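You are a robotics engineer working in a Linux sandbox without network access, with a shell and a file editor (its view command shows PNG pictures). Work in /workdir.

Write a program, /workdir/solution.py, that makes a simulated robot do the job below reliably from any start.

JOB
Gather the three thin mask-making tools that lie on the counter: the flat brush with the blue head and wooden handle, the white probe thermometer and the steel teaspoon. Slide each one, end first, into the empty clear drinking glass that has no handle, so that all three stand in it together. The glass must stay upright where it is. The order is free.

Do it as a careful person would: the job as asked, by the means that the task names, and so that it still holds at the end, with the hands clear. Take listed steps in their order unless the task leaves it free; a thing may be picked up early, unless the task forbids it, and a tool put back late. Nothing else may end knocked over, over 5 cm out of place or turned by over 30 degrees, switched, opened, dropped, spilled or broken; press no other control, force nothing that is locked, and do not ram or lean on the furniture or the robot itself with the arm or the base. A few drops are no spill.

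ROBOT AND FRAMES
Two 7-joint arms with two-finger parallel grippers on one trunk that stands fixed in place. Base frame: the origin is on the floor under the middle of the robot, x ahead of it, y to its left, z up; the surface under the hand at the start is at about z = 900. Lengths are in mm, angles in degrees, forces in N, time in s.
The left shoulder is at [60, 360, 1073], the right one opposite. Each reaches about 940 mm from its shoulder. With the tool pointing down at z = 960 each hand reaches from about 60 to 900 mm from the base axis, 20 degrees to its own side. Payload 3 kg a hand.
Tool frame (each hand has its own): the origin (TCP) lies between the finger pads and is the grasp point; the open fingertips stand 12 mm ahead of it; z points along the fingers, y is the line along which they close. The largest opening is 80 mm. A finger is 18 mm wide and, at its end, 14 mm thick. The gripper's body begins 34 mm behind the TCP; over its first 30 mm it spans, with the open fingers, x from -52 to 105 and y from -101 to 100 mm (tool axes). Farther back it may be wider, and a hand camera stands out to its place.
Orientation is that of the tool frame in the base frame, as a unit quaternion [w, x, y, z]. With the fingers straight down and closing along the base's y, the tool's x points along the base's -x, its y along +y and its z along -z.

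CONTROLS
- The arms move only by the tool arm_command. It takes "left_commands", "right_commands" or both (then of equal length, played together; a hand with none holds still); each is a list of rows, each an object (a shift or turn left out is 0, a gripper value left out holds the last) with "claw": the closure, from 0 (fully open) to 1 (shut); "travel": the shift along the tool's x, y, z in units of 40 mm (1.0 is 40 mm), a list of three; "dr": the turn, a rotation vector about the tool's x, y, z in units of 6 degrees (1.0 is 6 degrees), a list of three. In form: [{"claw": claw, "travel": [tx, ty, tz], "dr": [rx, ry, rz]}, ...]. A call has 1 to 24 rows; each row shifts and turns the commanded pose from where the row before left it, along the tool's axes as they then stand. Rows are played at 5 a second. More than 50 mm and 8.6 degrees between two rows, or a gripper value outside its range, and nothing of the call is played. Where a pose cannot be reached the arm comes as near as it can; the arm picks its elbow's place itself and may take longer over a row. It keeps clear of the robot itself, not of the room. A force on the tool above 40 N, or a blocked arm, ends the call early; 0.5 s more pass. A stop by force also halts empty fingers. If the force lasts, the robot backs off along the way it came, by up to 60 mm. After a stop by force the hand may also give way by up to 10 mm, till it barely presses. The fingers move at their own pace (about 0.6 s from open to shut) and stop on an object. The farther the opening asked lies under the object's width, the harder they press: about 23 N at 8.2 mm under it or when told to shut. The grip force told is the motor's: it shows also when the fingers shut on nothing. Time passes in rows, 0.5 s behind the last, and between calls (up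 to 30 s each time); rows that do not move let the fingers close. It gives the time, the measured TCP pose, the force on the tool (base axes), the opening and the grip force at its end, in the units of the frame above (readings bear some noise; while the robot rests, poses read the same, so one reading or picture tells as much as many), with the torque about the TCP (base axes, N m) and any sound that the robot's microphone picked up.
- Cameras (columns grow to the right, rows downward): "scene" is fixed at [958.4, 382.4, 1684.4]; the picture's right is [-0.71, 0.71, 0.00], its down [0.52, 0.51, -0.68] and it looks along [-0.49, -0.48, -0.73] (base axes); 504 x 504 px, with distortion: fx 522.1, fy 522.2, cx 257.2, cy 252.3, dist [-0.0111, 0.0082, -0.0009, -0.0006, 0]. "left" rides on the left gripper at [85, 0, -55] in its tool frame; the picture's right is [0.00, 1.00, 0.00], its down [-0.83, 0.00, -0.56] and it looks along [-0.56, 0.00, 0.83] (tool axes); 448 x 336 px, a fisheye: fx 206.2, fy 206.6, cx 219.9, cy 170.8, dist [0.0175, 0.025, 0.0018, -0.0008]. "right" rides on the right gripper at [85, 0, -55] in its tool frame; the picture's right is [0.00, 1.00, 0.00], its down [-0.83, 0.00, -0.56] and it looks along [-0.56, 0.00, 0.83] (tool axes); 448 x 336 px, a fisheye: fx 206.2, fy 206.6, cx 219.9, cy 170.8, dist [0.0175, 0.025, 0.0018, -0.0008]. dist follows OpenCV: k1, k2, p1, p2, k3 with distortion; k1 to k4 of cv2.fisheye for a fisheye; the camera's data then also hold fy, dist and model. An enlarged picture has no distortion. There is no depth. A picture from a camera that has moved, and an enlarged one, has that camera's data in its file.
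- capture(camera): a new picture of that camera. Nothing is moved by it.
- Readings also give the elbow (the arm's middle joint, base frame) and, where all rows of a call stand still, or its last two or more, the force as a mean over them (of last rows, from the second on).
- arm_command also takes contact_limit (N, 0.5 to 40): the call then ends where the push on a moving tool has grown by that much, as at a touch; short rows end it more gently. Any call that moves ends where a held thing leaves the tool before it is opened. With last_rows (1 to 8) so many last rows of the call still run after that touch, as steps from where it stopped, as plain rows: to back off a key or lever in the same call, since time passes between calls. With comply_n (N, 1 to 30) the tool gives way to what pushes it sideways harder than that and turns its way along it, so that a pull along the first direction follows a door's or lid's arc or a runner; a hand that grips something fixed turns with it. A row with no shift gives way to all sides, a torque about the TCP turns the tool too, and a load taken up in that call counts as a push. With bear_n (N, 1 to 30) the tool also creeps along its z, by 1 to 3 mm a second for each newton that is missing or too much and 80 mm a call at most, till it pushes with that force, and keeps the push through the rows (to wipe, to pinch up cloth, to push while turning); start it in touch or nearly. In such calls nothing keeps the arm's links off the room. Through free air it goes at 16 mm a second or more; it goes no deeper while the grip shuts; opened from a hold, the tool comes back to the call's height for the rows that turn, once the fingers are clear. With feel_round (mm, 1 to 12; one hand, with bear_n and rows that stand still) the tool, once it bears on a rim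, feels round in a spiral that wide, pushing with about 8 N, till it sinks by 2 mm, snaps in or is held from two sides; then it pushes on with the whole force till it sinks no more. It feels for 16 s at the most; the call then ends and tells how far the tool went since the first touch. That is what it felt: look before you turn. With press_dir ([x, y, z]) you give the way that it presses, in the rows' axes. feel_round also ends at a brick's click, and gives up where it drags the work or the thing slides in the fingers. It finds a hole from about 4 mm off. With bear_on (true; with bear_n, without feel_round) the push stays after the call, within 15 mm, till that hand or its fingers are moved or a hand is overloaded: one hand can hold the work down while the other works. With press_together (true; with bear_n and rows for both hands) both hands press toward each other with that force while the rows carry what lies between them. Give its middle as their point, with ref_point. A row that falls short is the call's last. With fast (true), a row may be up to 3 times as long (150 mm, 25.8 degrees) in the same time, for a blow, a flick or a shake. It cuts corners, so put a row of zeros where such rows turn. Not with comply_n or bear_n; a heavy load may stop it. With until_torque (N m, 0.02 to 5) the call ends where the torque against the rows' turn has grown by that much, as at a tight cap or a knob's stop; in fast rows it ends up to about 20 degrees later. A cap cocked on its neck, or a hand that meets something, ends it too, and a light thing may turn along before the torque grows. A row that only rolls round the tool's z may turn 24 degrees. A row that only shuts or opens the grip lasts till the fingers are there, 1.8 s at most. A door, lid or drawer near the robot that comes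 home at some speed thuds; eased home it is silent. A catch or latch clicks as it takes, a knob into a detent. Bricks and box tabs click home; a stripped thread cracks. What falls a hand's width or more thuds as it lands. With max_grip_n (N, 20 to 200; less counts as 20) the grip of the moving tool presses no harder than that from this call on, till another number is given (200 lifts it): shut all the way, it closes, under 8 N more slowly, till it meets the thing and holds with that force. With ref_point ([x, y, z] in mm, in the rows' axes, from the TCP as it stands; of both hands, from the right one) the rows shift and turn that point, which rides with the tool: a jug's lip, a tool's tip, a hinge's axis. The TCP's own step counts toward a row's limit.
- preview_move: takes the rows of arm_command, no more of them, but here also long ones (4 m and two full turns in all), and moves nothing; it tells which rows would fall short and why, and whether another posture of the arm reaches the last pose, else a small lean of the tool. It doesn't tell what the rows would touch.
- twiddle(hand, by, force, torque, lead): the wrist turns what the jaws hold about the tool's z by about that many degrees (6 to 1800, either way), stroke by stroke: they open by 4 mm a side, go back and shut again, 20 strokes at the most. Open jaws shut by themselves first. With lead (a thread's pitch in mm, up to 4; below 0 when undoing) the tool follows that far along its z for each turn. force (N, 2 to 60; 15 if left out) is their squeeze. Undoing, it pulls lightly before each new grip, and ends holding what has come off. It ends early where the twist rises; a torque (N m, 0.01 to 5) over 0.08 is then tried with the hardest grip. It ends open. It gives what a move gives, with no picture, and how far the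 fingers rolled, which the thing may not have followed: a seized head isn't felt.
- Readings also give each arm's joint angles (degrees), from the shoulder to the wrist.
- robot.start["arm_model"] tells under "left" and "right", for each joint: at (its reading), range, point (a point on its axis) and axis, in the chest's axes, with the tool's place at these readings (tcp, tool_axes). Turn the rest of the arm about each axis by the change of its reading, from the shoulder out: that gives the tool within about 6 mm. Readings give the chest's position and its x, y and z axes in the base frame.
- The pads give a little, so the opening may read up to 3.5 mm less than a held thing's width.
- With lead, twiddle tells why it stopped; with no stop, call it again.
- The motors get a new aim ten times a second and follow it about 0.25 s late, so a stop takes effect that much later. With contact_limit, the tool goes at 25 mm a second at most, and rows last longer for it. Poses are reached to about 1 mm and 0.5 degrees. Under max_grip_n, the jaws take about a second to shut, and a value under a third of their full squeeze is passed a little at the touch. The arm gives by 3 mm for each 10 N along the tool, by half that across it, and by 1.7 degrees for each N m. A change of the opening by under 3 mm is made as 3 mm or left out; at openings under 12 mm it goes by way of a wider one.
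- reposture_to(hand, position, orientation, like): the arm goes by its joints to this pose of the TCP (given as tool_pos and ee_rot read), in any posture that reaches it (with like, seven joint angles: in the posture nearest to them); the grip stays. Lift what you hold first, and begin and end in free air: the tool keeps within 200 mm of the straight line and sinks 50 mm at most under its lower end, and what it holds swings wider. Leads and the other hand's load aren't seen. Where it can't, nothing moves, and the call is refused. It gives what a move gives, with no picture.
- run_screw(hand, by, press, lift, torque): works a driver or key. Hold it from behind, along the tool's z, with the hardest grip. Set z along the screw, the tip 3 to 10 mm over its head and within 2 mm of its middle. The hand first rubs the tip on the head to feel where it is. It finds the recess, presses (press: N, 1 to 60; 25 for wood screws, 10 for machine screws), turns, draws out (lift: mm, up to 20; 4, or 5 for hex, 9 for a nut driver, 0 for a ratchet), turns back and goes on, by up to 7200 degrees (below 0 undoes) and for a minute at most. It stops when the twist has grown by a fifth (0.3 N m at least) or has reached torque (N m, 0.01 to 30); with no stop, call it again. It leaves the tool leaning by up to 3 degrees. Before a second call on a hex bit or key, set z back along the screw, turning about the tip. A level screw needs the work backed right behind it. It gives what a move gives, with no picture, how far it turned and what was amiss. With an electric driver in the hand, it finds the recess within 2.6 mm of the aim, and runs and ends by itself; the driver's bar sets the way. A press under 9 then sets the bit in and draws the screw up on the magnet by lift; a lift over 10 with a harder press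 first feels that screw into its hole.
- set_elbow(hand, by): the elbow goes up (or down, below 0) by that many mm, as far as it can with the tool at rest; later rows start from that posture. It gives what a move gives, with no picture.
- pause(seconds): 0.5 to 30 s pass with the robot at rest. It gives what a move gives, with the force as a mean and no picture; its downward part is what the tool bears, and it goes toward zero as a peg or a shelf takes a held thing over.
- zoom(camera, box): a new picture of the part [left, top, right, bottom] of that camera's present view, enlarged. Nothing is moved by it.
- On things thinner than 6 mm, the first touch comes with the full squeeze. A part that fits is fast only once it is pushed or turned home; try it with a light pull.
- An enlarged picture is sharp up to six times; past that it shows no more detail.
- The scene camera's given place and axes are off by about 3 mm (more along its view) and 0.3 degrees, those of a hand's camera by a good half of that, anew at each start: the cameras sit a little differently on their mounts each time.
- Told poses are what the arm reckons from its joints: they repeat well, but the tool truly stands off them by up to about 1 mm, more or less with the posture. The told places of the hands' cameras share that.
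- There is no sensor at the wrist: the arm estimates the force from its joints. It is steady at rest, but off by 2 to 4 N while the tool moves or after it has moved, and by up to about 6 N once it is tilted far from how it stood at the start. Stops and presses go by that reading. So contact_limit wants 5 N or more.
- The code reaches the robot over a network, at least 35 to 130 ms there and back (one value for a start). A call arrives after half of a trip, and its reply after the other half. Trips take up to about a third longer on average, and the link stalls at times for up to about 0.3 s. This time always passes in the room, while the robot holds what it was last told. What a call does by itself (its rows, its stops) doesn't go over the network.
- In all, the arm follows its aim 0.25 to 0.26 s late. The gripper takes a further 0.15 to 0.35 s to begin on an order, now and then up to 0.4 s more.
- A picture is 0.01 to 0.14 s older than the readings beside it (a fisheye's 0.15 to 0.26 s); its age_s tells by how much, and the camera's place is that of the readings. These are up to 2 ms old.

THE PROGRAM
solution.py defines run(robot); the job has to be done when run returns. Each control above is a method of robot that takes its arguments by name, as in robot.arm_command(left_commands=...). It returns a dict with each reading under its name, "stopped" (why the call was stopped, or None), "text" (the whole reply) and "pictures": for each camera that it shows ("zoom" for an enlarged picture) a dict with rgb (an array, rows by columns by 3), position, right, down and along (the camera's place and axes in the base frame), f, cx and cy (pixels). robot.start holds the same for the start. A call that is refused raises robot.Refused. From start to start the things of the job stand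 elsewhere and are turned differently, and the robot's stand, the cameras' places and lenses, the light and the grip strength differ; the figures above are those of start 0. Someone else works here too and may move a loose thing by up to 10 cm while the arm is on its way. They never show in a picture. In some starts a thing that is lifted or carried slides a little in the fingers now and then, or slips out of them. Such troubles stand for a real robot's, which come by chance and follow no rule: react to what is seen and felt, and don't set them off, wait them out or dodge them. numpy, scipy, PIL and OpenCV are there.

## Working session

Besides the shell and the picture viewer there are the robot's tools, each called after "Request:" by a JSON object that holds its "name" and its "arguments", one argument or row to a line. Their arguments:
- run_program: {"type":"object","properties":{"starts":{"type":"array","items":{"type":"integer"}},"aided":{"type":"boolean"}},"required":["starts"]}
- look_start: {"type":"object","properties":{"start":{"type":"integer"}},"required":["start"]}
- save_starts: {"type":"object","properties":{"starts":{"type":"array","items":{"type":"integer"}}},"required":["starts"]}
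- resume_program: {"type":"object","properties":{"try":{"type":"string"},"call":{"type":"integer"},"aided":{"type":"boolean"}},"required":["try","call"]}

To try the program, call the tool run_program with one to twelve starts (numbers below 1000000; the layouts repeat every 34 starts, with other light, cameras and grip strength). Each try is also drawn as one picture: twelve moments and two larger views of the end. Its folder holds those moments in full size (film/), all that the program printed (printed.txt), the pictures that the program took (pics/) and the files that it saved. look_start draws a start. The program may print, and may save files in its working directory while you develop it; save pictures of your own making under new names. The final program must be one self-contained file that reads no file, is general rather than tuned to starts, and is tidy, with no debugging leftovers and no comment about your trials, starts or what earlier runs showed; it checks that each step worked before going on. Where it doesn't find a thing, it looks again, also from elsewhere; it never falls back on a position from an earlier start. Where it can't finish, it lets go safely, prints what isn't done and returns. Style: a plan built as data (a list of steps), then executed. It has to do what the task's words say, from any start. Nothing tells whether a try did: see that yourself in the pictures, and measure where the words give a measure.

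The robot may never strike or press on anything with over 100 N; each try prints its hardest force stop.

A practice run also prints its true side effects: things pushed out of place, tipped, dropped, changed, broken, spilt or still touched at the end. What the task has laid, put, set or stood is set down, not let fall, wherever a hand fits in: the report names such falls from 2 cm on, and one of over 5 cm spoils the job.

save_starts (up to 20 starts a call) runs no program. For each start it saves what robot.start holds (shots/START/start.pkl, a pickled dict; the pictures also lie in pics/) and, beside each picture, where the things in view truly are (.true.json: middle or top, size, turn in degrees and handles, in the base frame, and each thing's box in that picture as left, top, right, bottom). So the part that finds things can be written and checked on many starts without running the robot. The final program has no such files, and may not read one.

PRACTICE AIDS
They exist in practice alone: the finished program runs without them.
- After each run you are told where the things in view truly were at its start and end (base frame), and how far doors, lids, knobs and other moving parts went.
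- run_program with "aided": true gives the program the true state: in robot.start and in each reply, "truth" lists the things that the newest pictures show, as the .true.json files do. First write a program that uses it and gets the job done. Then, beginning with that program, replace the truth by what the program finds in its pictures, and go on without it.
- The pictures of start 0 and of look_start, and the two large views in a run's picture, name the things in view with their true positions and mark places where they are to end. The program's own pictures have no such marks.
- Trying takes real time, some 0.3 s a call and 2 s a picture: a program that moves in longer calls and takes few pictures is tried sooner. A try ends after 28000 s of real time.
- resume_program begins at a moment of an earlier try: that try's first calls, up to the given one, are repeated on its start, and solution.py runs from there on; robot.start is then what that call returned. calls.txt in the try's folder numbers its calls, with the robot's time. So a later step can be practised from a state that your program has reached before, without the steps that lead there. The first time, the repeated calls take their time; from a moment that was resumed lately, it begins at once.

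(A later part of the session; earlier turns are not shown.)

View /workdir/dev/m_scene_0.png

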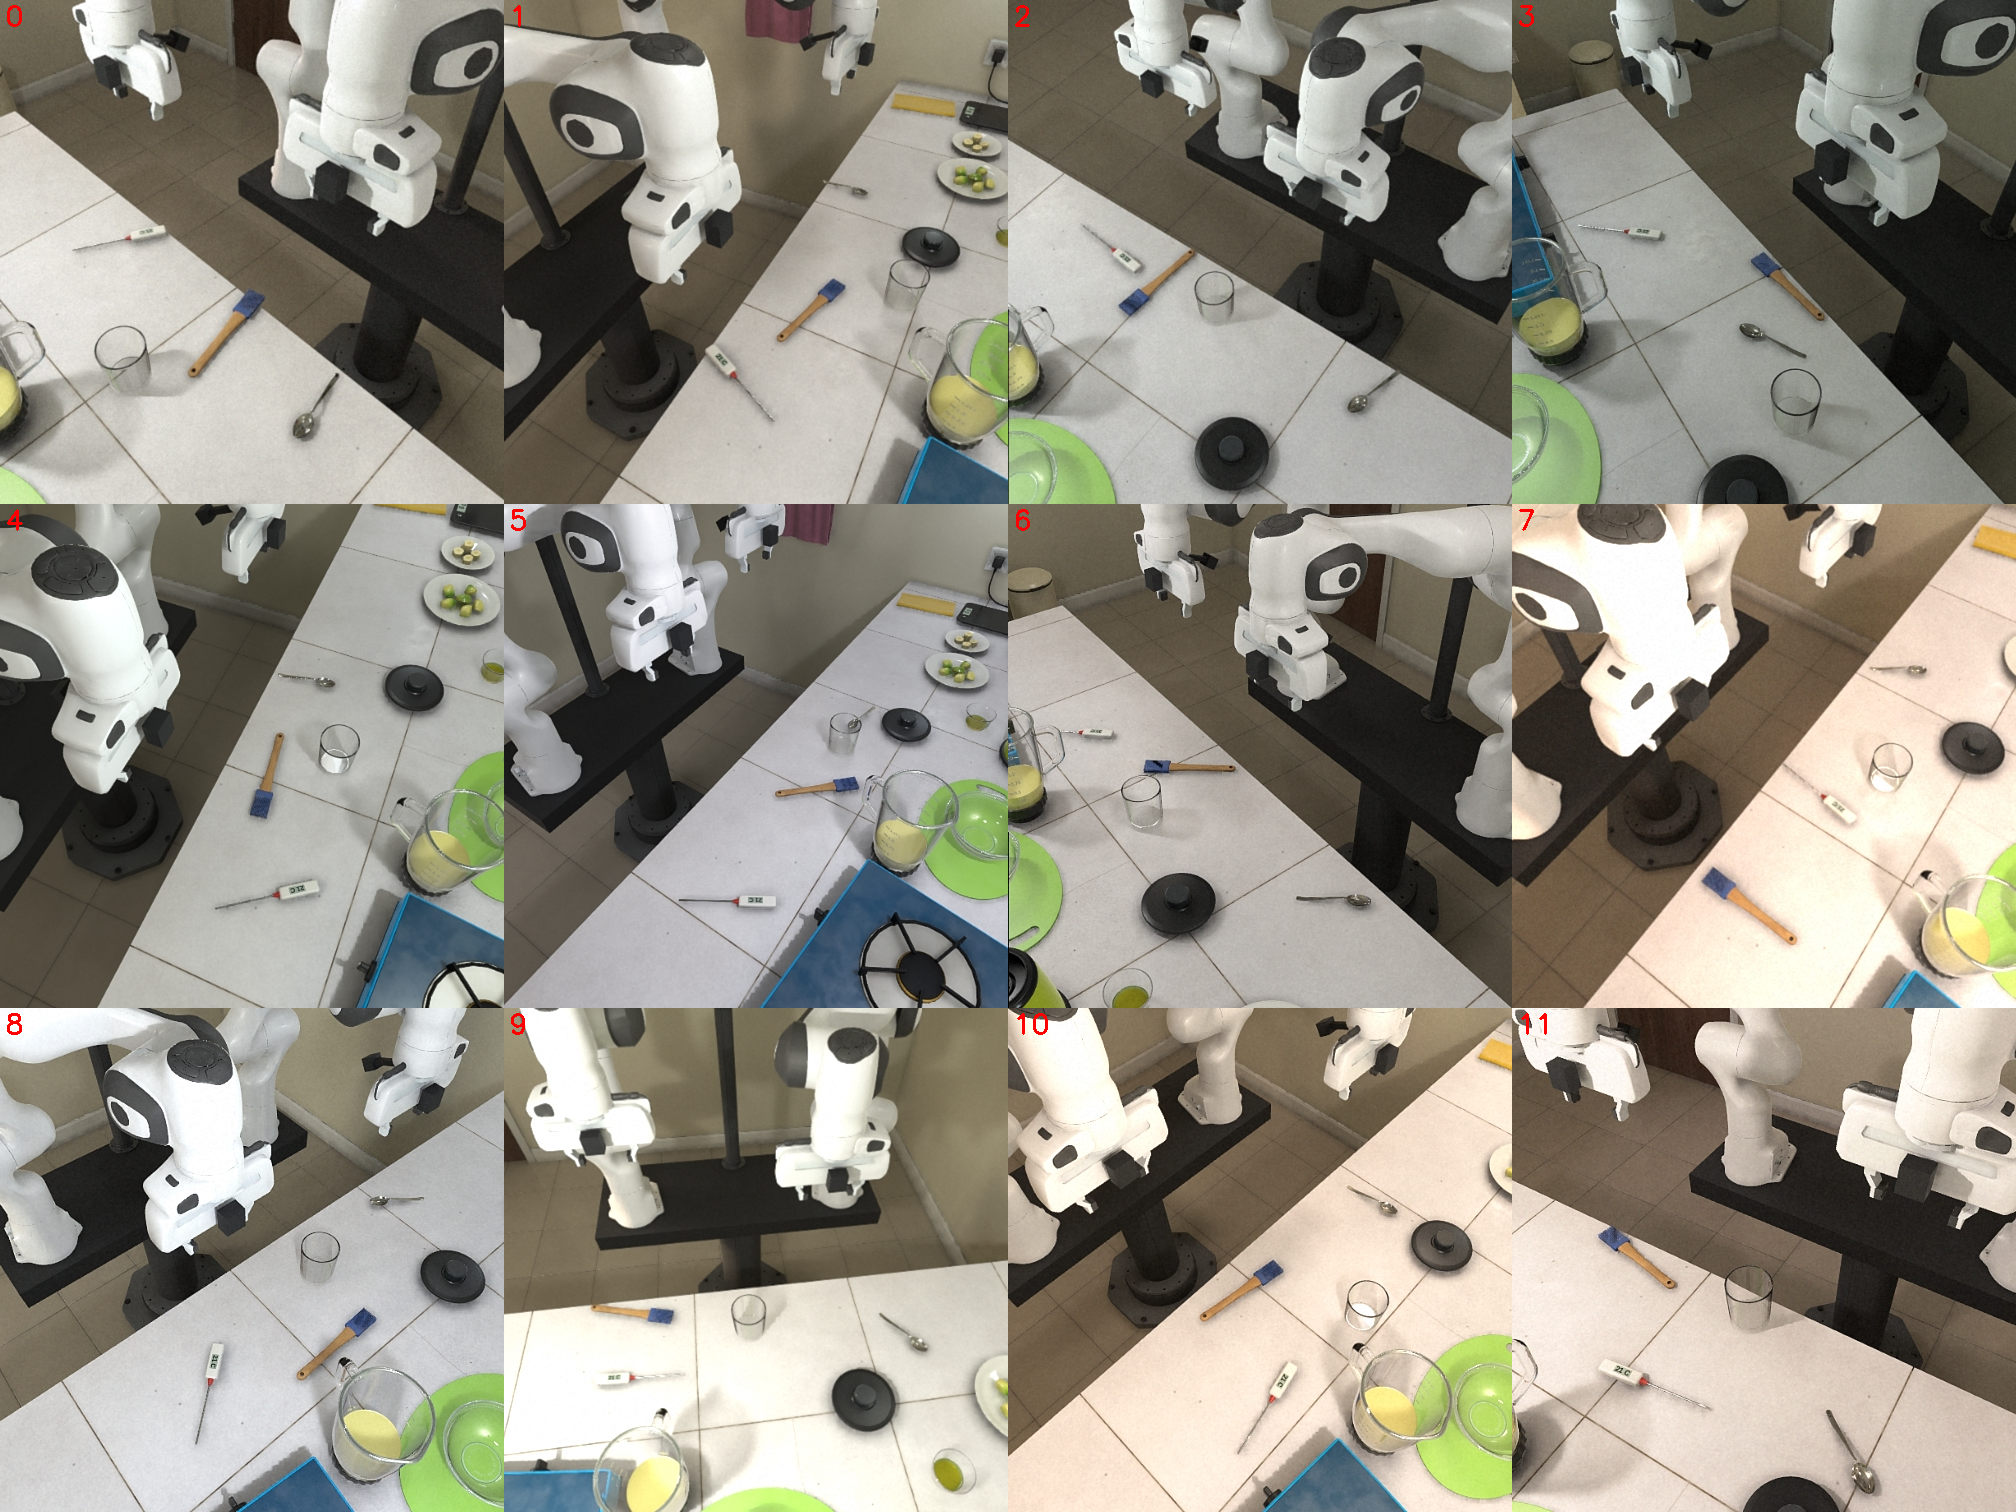

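View /workdir/dev/m_scene_1.png

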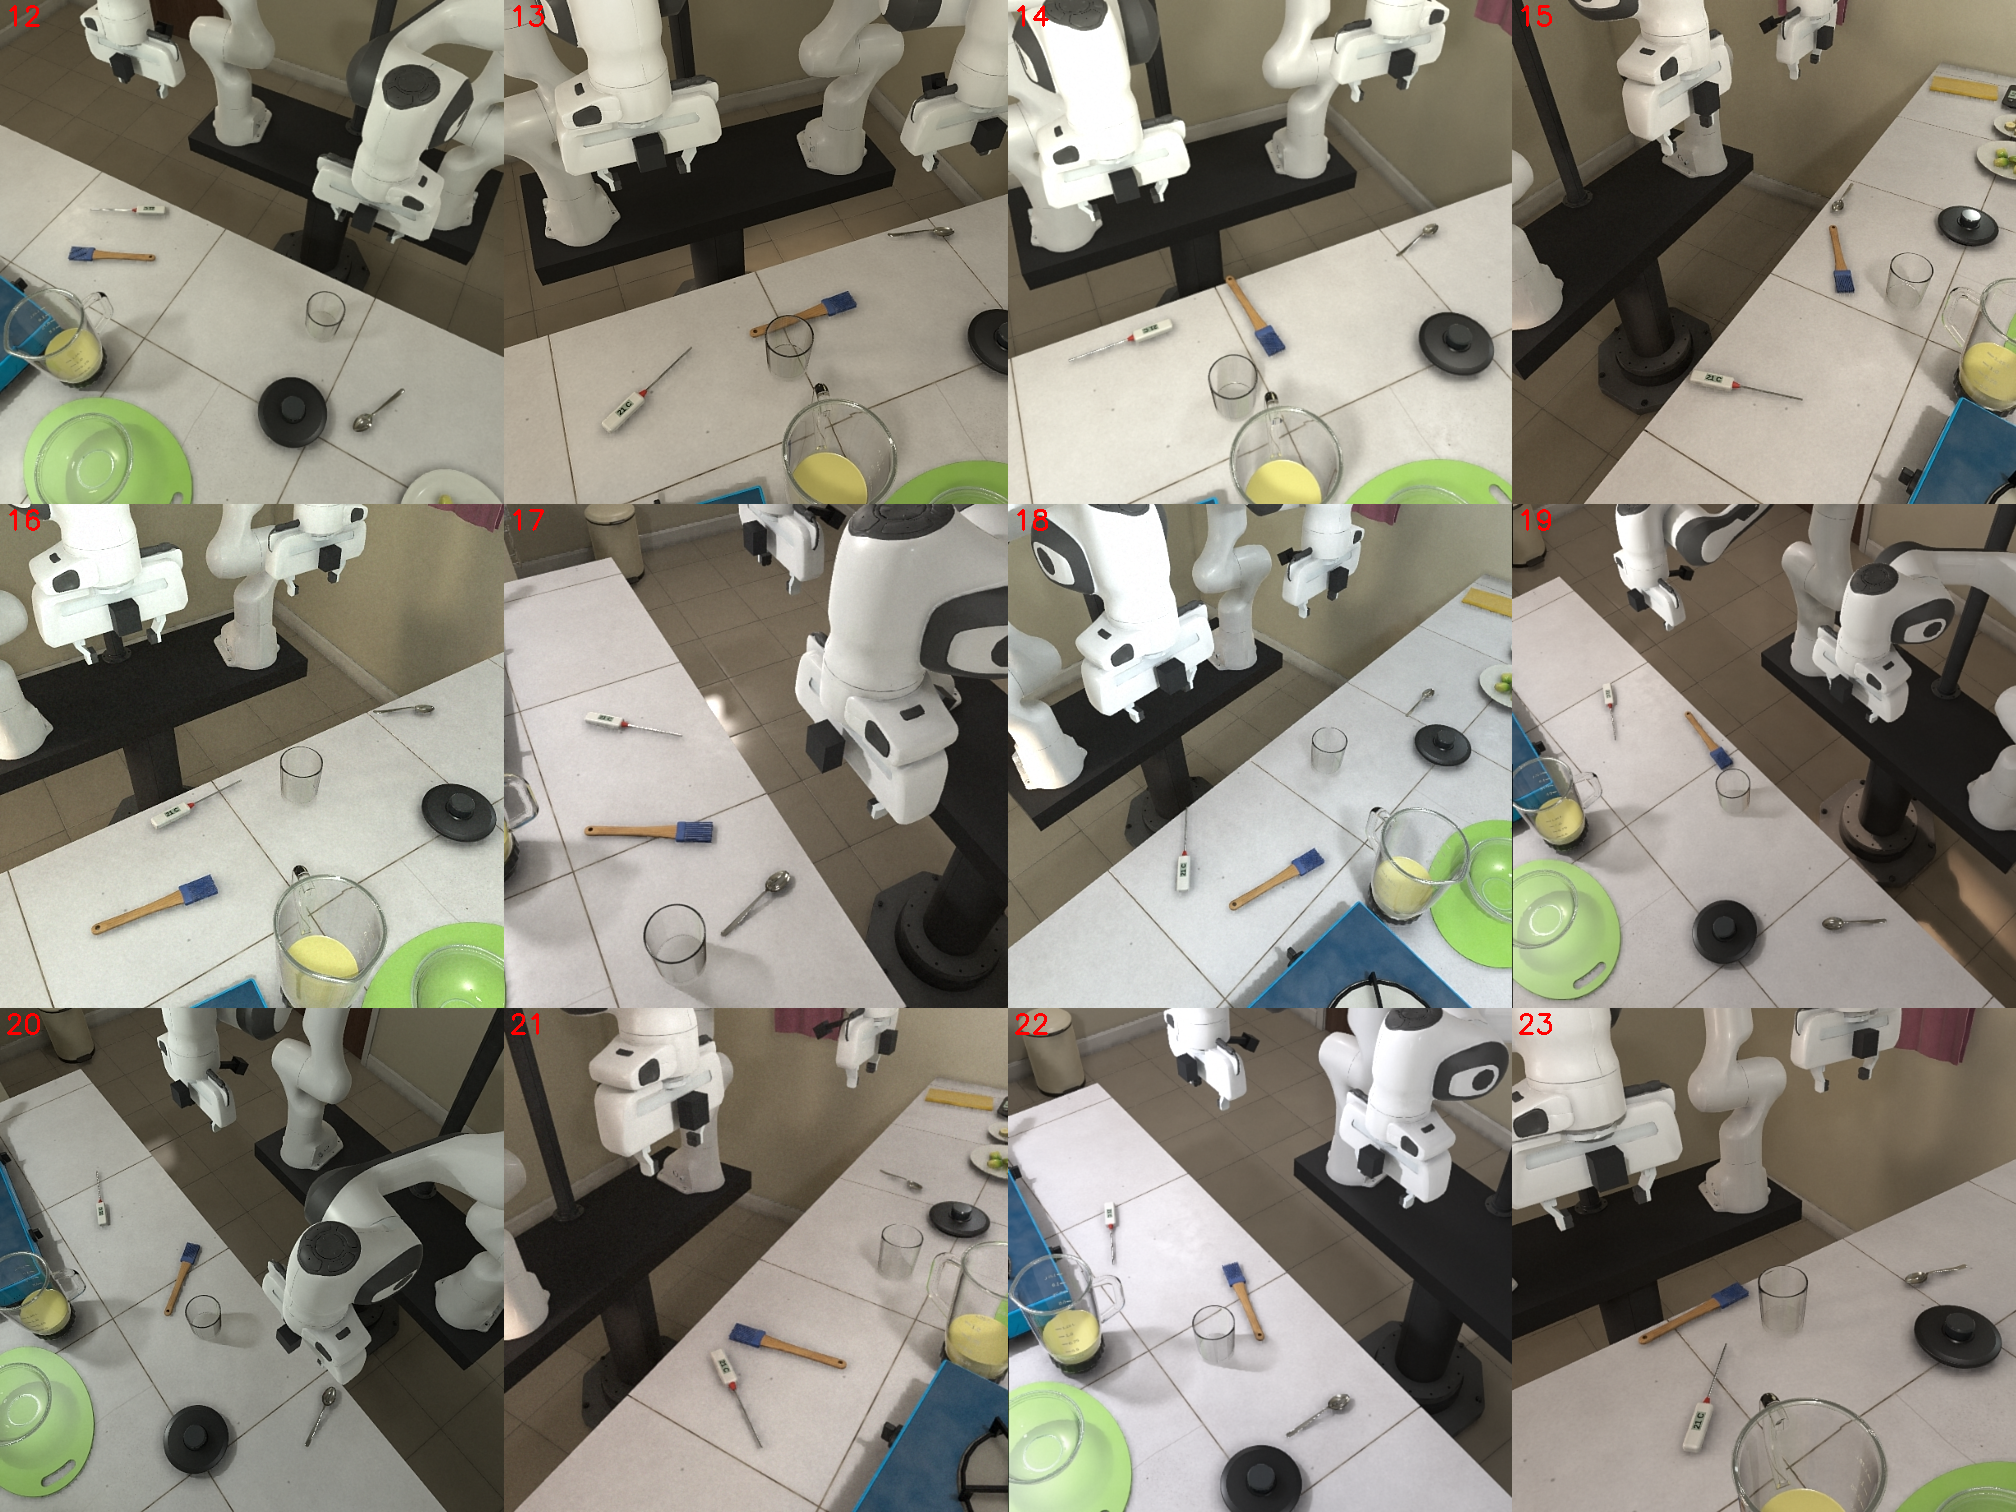

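View /workdir/dev/m_scene_2.png

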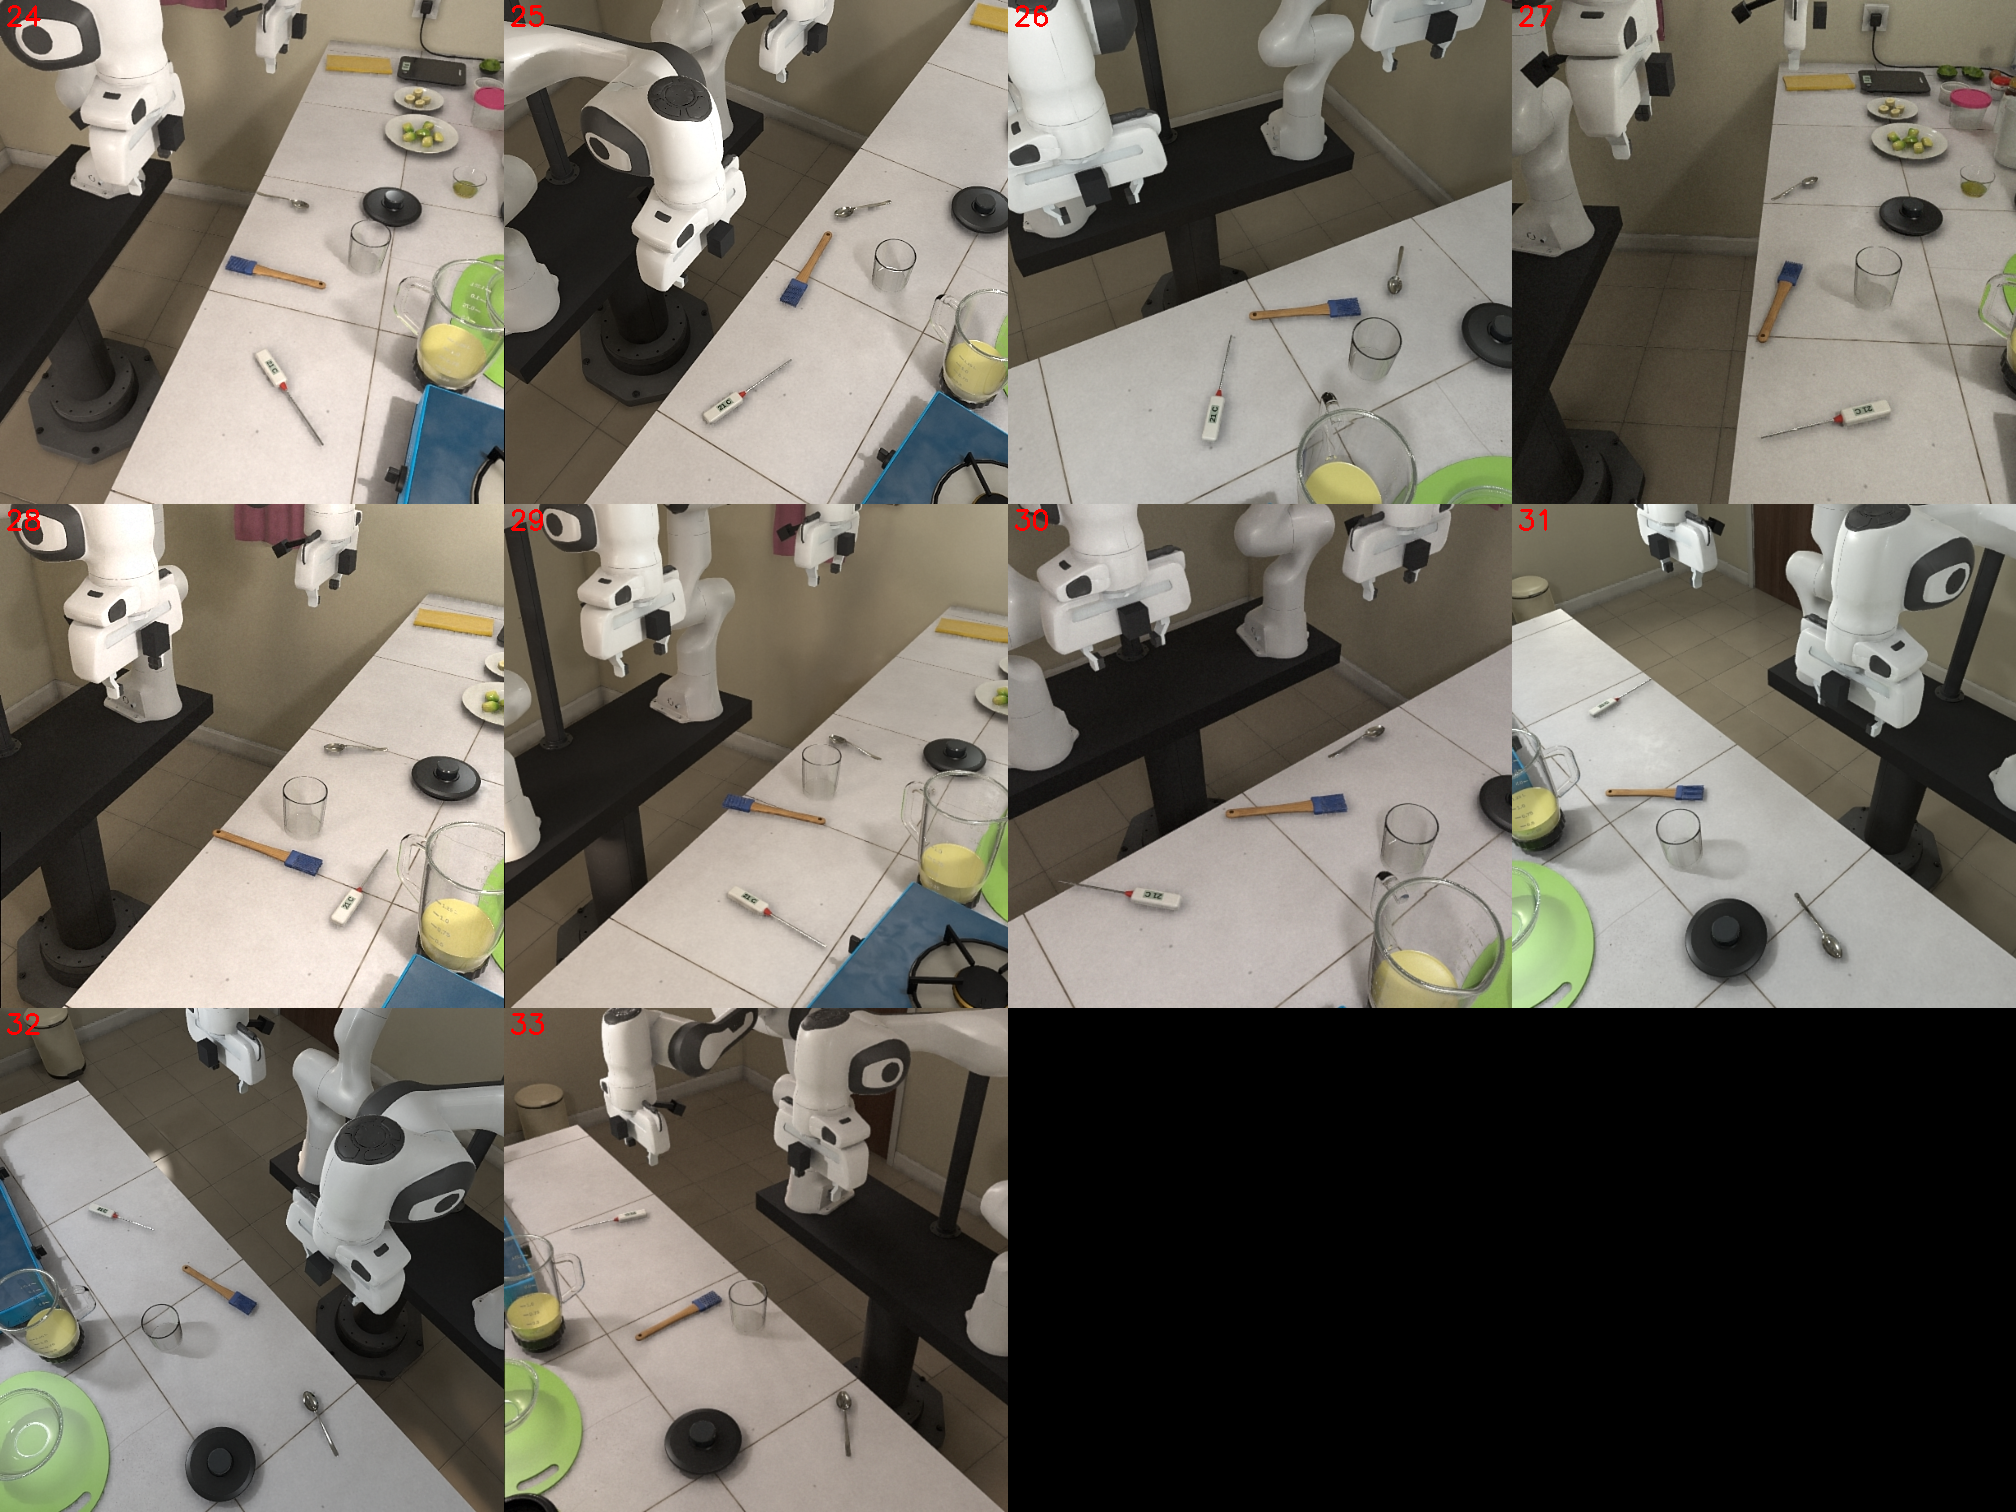

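View /workdir/dev/m_right_0.png

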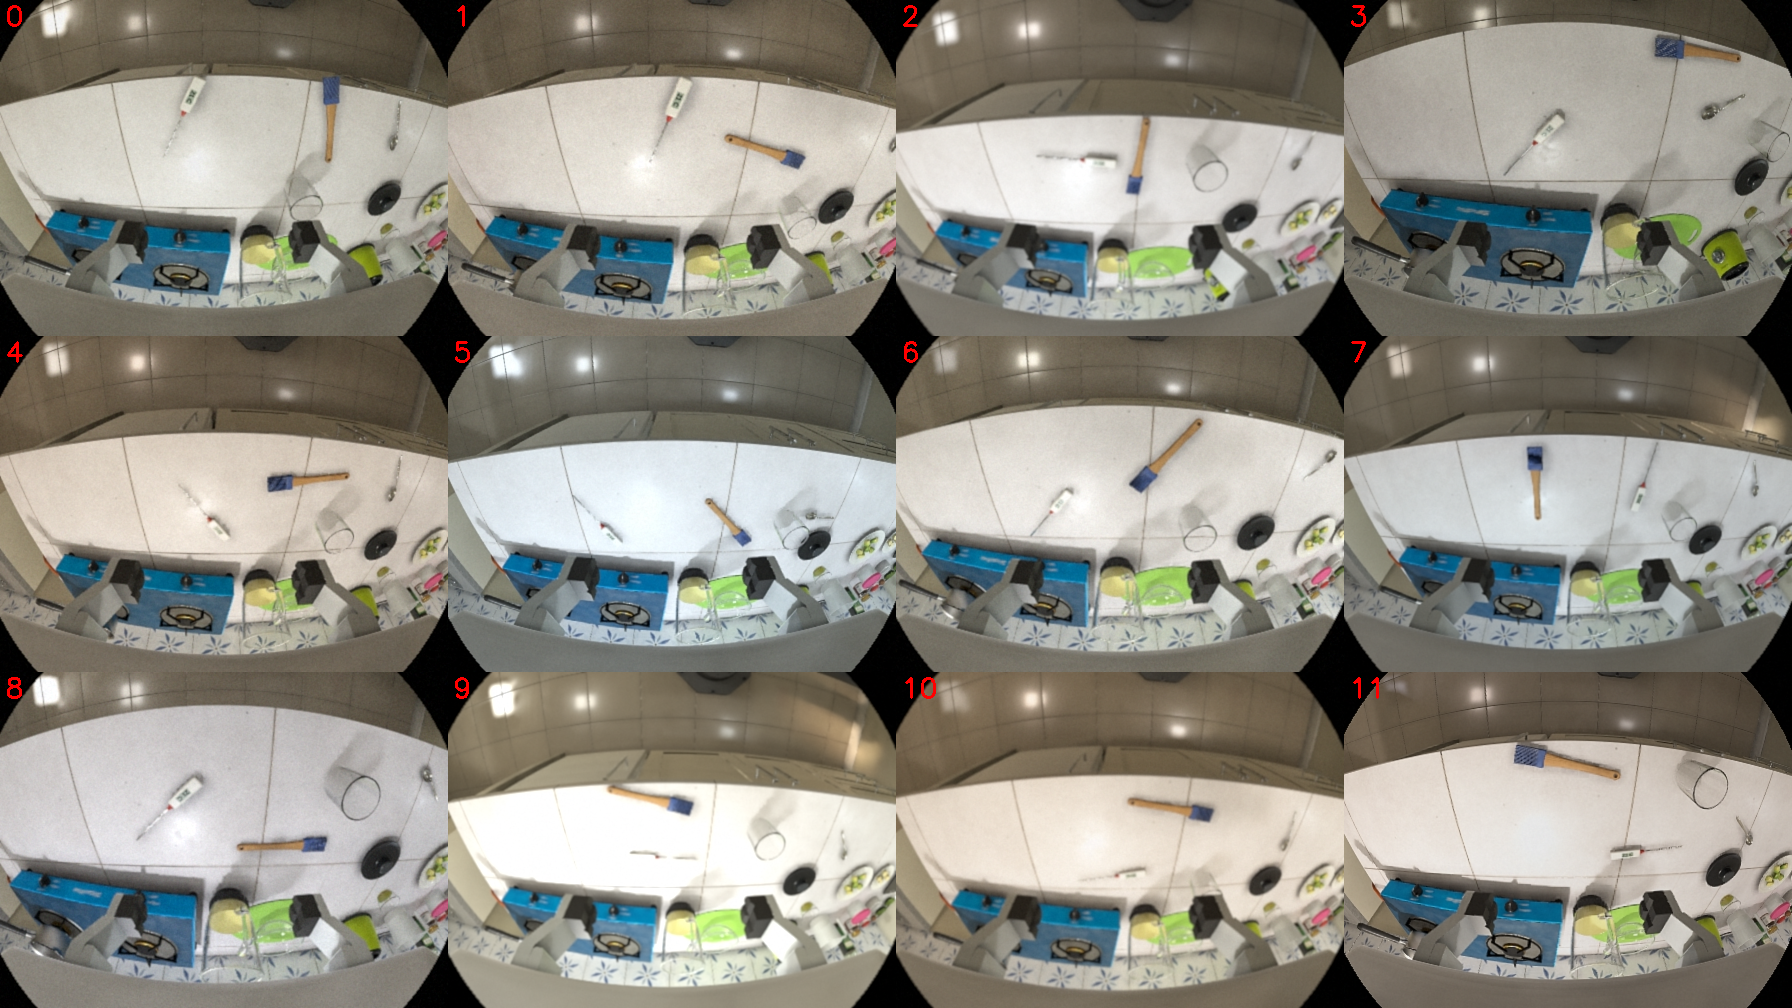

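```bash
cd /workdir; cat > dev/base0.py <<'E'
import numpy as np, cv2, pickle, time
from scipy.spatial.transform import Rotation as Rot
def pose_of(r,h):
    q=r[h+'_ee_rot']; return np.array(r[h+'_tool_pos'],float), Rot.from_quat([q[1],q[2],q[3],q[0]]).as_matrix()
def rows_between(p0,R0,p1,R1,step=40,ang=7):
    rv=Rot.from_matrix(R0.T@R1).as_rotvec()
    n=max(1,int(np.ceil(max(np.linalg.norm(p1-p0)/step,np.degrees(np.linalg.norm(rv))/ang))))
    rows=[]
    for i in range(n):
        R=R0@Rot.from_rotvec(rv*i/n).as_matrix()
        rows.append({'travel':list(R.T@(p1-p0)/n/40),'dr':list(np.degrees(rv)/n/6)})
    return rows
DOWN=np.array([[-1,0,0],[0,1,0],[0,0,-1.]])
def Rz(a): return Rot.from_euler('z',a,degrees=True).as_matrix()
def Ry(a): return Rot.from_euler('y',a,degrees=True).as_matrix()
def Rx(a): return Rot.from_euler('x',a,degrees=True).as_matrix()
class B:
    def __init__(s,robot):
        s.robot=robot; s.r=robot.start; s.pics={}
    def go(s,h,p,R,step=40,ang=7,claw=None,**kw):
        p0,R0=pose_of(s.r,h); p=np.array(p,float)
        rows=rows_between(p0,R0,p,R,step,ang)
        if claw is not None:
            for r in rows: r['claw']=claw
        for i in range(0,len(rows),24):
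            s.r=s.robot.arm_command(**{h+'_commands':rows[i:i+24]},**kw)
            if s.r['stopped']: print('STOP',s.r['stopped']); break
        p1,R1=pose_of(s.r,h)
        print(h,'go',p.round(1),'err',(p1-p).round(1),np.degrees(Rot.from_matrix(R1@R.T).as_rotvec()).round(1),'F',s.r[h+'_wrist_force'],'w',s.r[h+'_gripper_width'],'q',s.r[h+'_joint angles'],'t',s.r['time_s'])
        return s.r
    def claw(s,h,c,n=1,**kw):
        s.r=s.robot.arm_command(**{h+'_commands':[{'claw':c}]*n},**kw)
        print(h,'claw',c,'w',s.r[h+'_gripper_width'],'gf',s.r[h+'_gripper_force'],'F',s.r[h+'_wrist_force'],s.r['stopped'])
    def zoom(s,name,cam,box):
        r=s.robot.zoom(camera=cam,box=[int(b) for b in box]); s.pics[name]=r['pictures']['zoom']
        cv2.imwrite(name+'.png',r['pictures']['zoom']['rgb'][:,:,::-1]); return r
    def cap(s,name,cam):
        r=s.robot.capture(camera=cam); s.pics[name]=r['pictures'][cam]
        cv2.imwrite(name+'.png',r['pictures'][cam]['rgb'][:,:,::-1]); return r
    def save(s): pickle.dump(s.pics,open('pics.pkl','wb'))
CAMP=np.array([85,0,-55.]); CAMA=np.array([-0.5646,0,0.8254])
E
cat dev/base0.py > solution.py; cat >> solution.py <<'E'
def run(robot):
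    b=B(robot)
    T={t['name']:t for t in robot.start['truth']} if isinstance(robot.start['truth'],list) else robot.start['truth']
    print(T)
    b.zoom('hand_l','scene',[270,90,450,270]); r=b.zoom('hand_r','scene',[60,0,200,140])
    print(r['text']); print({k:(v if k!='rgb' else v.shape) for k,v in r['pictures']['zoom'].items()})
    def view(h,name,tgt,R,d,box=[140,110,300,230]):
        p=np.array(tgt)-R@CAMA*d-R@CAMP
        r=b.go(h,p,R)
        r2=b.zoom(name,h,box); return r,r2
    R=Ry(34.4)@DOWN
    print(R@CAMA)
    r,r2=view('right','th_top',T['probe thermometer']['centre'],Rz(30)@R,300)
    print(r['text'], list(r['pictures'])); print({k:(v if k!='rgb' else v.shape) for k,v in r2['pictures']['zoom'].items()})
    view('right','th_side',T['probe thermometer']['centre'],Rz(62)@Ry(-25)@DOWN,300)
    b.go('left',[500,350,1250],DOWN)
    view('left','sp_top',T['teaspoon']['centre'],Rz(-40)@R,240)
    view('left','sp_side',T['teaspoon']['centre'],Rz(-79)@Ry(-35)@DOWN,240)
    b.go('left',[500,400,1250],DOWN)
    b.go('right',[520,-250,1200],DOWN)
    view('right','br_side',T['flat brush']['centre'],Rz(100)@Ry(-25)@DOWN,300)
    b.go('right',[560,-200,1200],Rz(45)@DOWN)
    view('right','br_top',T['flat brush']['centre'],Rz(60)@R,300)
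    b.go('right',[560,-200,1200],Rz(20)@DOWN)
    view('right','gl_side',T['tumbler']['centre'],Rz(20)@Ry(-30)@DOWN,260,[160,115,280,225])
    b.go('right',[600,-200,1200],Rz(20)@DOWN)
    view('right','gl_top',T['tumbler']['centre'],Rz(20)@Ry(10)@DOWN,260,[160,115,280,225])
    b.cap('gl_full','right')
    b.save()
E
```

```text
(no output)
```

Request:
{"name": "run_program", "arguments": {
  "starts": [0],
  "aided": true
}}

```text
start 0: the program ran to its end; ended at 38 s after 25 calls; force stops 0; side effects: none; picture: runs/003_start0/film.png
truly, at the start (base frame, mm): flat brush middle [616.0, -39.0, 906.0], turned -168.0 degrees; tumbler middle [790.0, -89.0, 946.0], turned 34.0 degrees; probe thermometer middle [618.0, -366.0, 907.0], turned -28.0 degrees; teaspoon middle [607.0, 169.0, 907.0], turned 11.0 degrees
truly, at the end (base frame, mm): flat brush middle [616.0, -39.0, 906.0], turned -168.0 degrees; tumbler middle [790.0, -89.0, 946.0], turned 34.0 degrees; probe thermometer middle [618.0, -366.0, 907.0], turned -28.0 degrees; teaspoon middle [607.0, 169.0, 907.0], turned 11.0 degrees; blender jug middle [961.0, -167.0, 1011.0], turned -15.0 degrees; inner ring knob middle [921.0, -394.0, 958.0], turned to 0.0 degrees (shut 0.0, open 150.0); blender lid middle [855.0, 250.0, 922.0], turned -90.0 degrees; glass mixing bowl middle [1126.0, -22.0, 941.0], turned -90.0 degrees
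truly, parts that move: inner ring knob turns from 0 (shut) to 150 (open) degrees: 0 at the start, 0 to 0 on the way, 0 at the end; outer ring knob turns from 0 (shut) to 150 (open) degrees: 0 at the start, 0 to 0 on the way, 0 at the end
width: 80.2
right_gripper_force: 0.1
right_joint angles: [4.4, 29.8, 3.1, 68.9, -15.0, 112.9, -24.2]
right_elbow: [288.1, -338.2, 1306.1]
right joints allow a turn about the tool's z of: [150.0, -190.0]
chest position: [0.0, -0.0, 1073.1]
chest axes: [[1.0, 0.0001, -0.0002], [-0.0001, 1.0, -0.0001], [0.0002, 0.0001, 1.0]] []
{'position': array([ 617. , -366.1, 1206.6]), 'right': array([-0.4964,  0.8681, -0.0019]), 'down': array([0.8681, 0.4964, 0.003 ]), 'along': array([ 3.5e-03, -1.0e-04, -1.0e+00]), 'f': 534.3, 'cx': 223.5, 'cy': 226.2, 'age_s': 0.236, 'rgb': (448, 448, 3)}
right go [ 543.9 -505.4 1045.9] err [ 0.4 -0.2  1.2] [-0.1 -0.1  0.2] F [-1.3, -1.6, 1.0] w 80.2 q [-14.4, -6.0, -9.3, 131.0, 29.2, 56.6, -102.6] t 5.3
left go [ 500.  350. 1250.] err [-0.2  0.3  0.1] [-0.2  0.  -0.1] F [0.0, -2.9, 0.4] w 80.2 q [14.1, -21.5, -10.4, 114.4, -3.6, 86.7, 4.5] t 7.5
left go [ 637.   143.8 1053.6] err [-0.1  1.3 -0.2] [-0.1 -0.1 -0.1] F [-1.9, 1.2, 2.1] w 80.2 q [24.3, 38.4, -0.6, 63.5, -9.4, 111.2, -17.1] t 9.7
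left go [583.4 290.2 995.2] err [ 0.5 -1.   0.9] [ 0.4 -0.5  0.4] F [0.2, -3.0, -2.7] w 80.2 q [2.0, 1.0, -2.3, 132.3, 47.2, 49.5, -111.7] t 12.9
left go [ 500.  400. 1250.] err [ 1.7  1.3 -0.6] [-0.2  0.6 -0.1] F [-1.1, -0.7, -0.6] w 80.2 q [-14.5, -20.2, 7.4, 113.4, 2.6, 87.2, -7.8] t 16.3
right go [ 520. -250. 1200.] err [0.  0.3 0.6] [-0.1  0.1  0. ] F [-1.5, -0.7, -1.2] w 80.2 q [-13.2, -17.5, 23.0, 116.8, 6.8, 79.6, 7.7] t 19.0
right go [ 643.4 -194.5 1044.9] err [0.1 0.3 0.6] [-0.   0.2  0.2] F [-0.4, 0.6, -0.7] w 80.2 q [-6.3, 12.4, 16.8, 108.7, 24.5, 62.0, -102.2] t 22.6
right go [ 560. -200. 1200.] err [-0.9 -0.6 -0.6] [ 0.1 -0.2 -0.3] F [1.0, -0.3, -0.3] w 80.2 q [-2.8, -7.7, 19.1, 108.0, 2.5, 79.0, -28.9] t 25.2
right go [ 635.6   -5.1 1112.6] err [-11.8 -24.    9.7] [ 3.5 -2.6 -1.8] F [0.2, 0.3, -0.2] w 80.2 q [31.9, 54.5, 11.9, 25.5, -23.4, 127.8, -26.7] t 27.9
right go [ 560. -200. 1200.] err [0.3 0.4 0.6] [0.2 0.3 0.3] F [-0.1, 0.7, -0.7] w 80.2 q [5.4, -6.8, 11.6, 107.1, 1.6, 79.8, -3.7] t 31.2
right go [ 664.7 -134.6 1053.3] err [ 0.4 -2.1  0.4] [-0.  -0.1 -0.2] F [-1.3, -1.1, -1.4] w 80.2 q [7.4, 7.2, 12.8, 123.7, -5.0, 19.2, 4.2] t 33.6
right go [ 600. -200. 1200.] err [-0.2 -0.7 -0.6] [ 0.1 -0.5  0.1] F [1.5, -1.1, -0.1] w 80.2 q [4.8, -0.3, 11.7, 100.0, 0.0, 79.9, -3.6] t 35.5
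right go [ 758.9 -100.3 1113.9] err [-21.2 -13.   10.1] [ 0.2 -0.9 -0.1] F [0.8, -0.8, -2.5] w 80.2 q [16.6, 52.9, 11.2, 28.1, -8.8, 108.5, 2.0] t 37.6
```

```bash
cd /workdir; ls runs/003_start0 runs/003_start0/*/ | head -70; cat runs/003_start0/calls.txt | cut -c1-200 | head; head -c 3500 runs/003_start0/printed.txt | tail -c 2600; cat > dev/mm.py <<'E'
import sys,cv2,numpy as np
def mont(files,out,cols=4,size=448,labels=True):
    ims=[]
    for f in files:
        im=cv2.imread(f) if isinstance(f,str) else f
        k=size/max(im.shape[:2]); im=cv2.resize(im,None,fx=k,fy=k,interpolation=cv2.INTER_AREA if k<1 else cv2.INTER_CUBIC)
        c=np.zeros((size,size,3),np.uint8); c[:im.shape[0],:im.shape[1]]=im[:size,:size]
        if labels and isinstance(f,str): cv2.putText(c,f.split('/')[-1][:-4],(4,16),0,0.55,(0,0,255),1)
        ims.append(c)
    while len(ims)%cols: ims.append(ims[0]*0)
    cv2.imwrite(out,np.vstack([np.hstack(ims[i:i+cols]) for i in range(0,len(ims),cols)]))
if __name__=='__main__':
    mont(sys.argv[4:],sys.argv[1],int(sys.argv[2]),int(sys.argv[3]))
E
d=$(dirname $(find runs/003_start0 -name th_top.png)); python3 dev/mm.py dev/v.png 4 448 $d/{th_top,th_side,sp_top,sp_side,br_top,br_side,gl_top,gl_side,hand_l,hand_r,gl_full}.png
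```

```text
runs/003_start0:
br_side.png
br_top.png
calls.txt
film
film.png
gl_full.png
gl_side.png
gl_top.png
hand_l.png
hand_r.png
pics
pics.pkl
printed.txt
solution.py
sp_side.png
sp_top.png
th_side.png
th_top.png

runs/003_start0/film/:
00_0s.png
01_5s.png
02_5s.png
03_13s.png
04_19s.png
05_19s.png
06_25s.png
07_25s.png
08_31s.png
09_38s.png
10_38s.png
11_38s.png

runs/003_start0/pics/:
000_left.json
000_left.png
000_right.json
000_right.png
000_scene.json
000_scene.png
001_zoom.json
001_zoom.png
002_zoom.json
002_zoom.png
004_zoom.json
004_zoom.png
007_zoom.json
007_zoom.png
010_zoom.json
010_zoom.png
013_zoom.json
013_zoom.png
018_zoom.json
018_zoom.png
022_zoom.json
022_zoom.png
026_zoom.json
026_zoom.png
030_zoom.json
030_zoom.png
031_right.json
031_right.png
1 0.1 s zoom
2 0.3 s zoom
3 2.5 s arm_command
4 2.6 s zoom
5 5.3 s arm_command
6 5.4 s zoom
7 7.5 s arm_command
8 9.7 s arm_command
9 9.8 s zoom
10 12.9 s arm_command
, -0.4832, -0.7288]), 'f': 1875.7, 'cx': 709.2, 'cy': 907.1, 'age_s': 0.122, 'rgb': (504, 504, 3)}
[-4.64683499e-04  0.00000000e+00 -1.00002905e+00]
right go [ 651.9 -346.4 1113.6] err [-0.1  0.2 -0.1] [ 0.1 -0.2 -0.2] F [2.7, -0.3, 0.2] w 80.2 q [4.4, 29.8, 3.1, 68.9, -15.0, 112.9, -24.2] t 2.5
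time_s: 2.5
left_tool_pos: [519.2, 106.5, 1236.0]
left_ee_rot: [0.0, 0.0, 1.0, 0.0]
left_wrist_force: [0.2, -1.3, 1.5]
left_torque: [0.35, -0.07, 0.05]
left_gripper_width: 80.2
left_gripper_force: 0.2
left_joint angles: [24.8, -6.5, 3.9, 101.8, 0.4, 84.6, 28.5]
left_elbow: [98.9, 335.9, 1396.0]
right_tool_pos: [651.8, -346.2, 1113.5]
right_ee_rot: [-0.284, -0.246, 0.924, -0.076]
right_wrist_force: [2.7, -0.3, 0.2]
right_torque: [0.23, 0.07, -0.04]
right_gripper_width: 80.2
right_gripper_force: 0.1
right_joint angles: [4.4, 29.8, 3.1, 68.9, -15.0, 112.9, -24.2]
right_elbow: [288.1, -338.2, 1306.1]
right joints allow a turn about the tool's z of: [150.0, -190.0]
chest position: [0.0, -0.0, 1073.1]
chest axes: [[1.0, 0.0001, -0.0002], [-0.0001, 1.0, -0.0001], [0.0002, 0.0001, 1.0]] []
{'position': array([ 617. , -366.1, 1206.6]), 'right': array([-0.4964,  0.8681, -0.0019]), 'down': array([0.8681, 0.4964, 0.003 ]), 'along': array([ 3.5e-03, -1.0e-04, -1.0e+00]), 'f': 534.3, 'cx': 223.5, 'cy': 226.2, 'age_s': 0.236, 'rgb': (448, 448, 3)}
right go [ 543.9 -505.4 1045.9] err [ 0.4 -0.2  1.2] [-0.1 -0.1  0.2] F [-1.3, -1.6, 1.0] w 80.2 q [-14.4, -6.0, -9.3, 131.0, 29.2, 56.6, -102.6] t 5.3
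left go [ 500.  350. 1250.] err [-0.2  0.3  0.1] [-0.2  0.  -0.1] F [0.0, -2.9, 0.4] w 80.2 q [14.1, -21.5, -10.4, 114.4, -3.6, 86.7, 4.5] t 7.5
left go [ 637.   143.8 1053.6] err [-0.1  1.3 -0.2] [-0.1 -0.1 -0.1] F [-1.9, 1.2, 2.1] w 80.2 q [24.3, 38.4, -0.6, 63.5, -9.4, 111.2, -17.1] t 9.7
left go [583.4 290.2 995.2] err [ 0.5 -1.   0.9] [ 0.4 -0.5  0.4] F [0.2, -3.0, -2.7] w 80.2 q [2.0, 1.0, -2.3, 132.3, 47.2, 49.5, -111.7] t 12.9
left go [ 500.  400. 1250.] err [ 1.7  1.3 -0.6] [-0.2  0.6 -0.1] F [-1.1, -0.7, -0.6] w 80.2 q [-14.5, -20.2, 7.4, 113.4, 2.6, 87.2, -7.8] t 16.3
right go [ 520. -250. 1200.] err [0.  0.3 0.6] [-0.1  0.1  0. ] F [-1.5, -0.7, -1.2] w 80.2 q [-13.2, -17.5, 23.0, 116.8, 6.8, 79.6, 7.7] t 19.0
right go [ 643.4 -194.5 1044.9] err [0.1 0.3 0.6] [-0.   0.2  0.2] F [-0.4, 0.6, -0.7] w 80.2 q [-6.3, 12.4, 16.8, 108.7, 24.5, 62.0, -102.2] t 22.6
right go [ 560. -200. 1200.] err [-0.9 -0.6 -0.6] [ 0.1 -0.2 -0.3] F [1.0, -0.3, -0.3] w 80.2 q [-2.8, -7.7, 19.1, 108.0, 2.5, 79.0, -28.9] t 25.2
right go [ 635.6   -5.1 1112.6] err [-11.8 -24.    9.7] [ 3.5 -2.6 -1.8] F 
```

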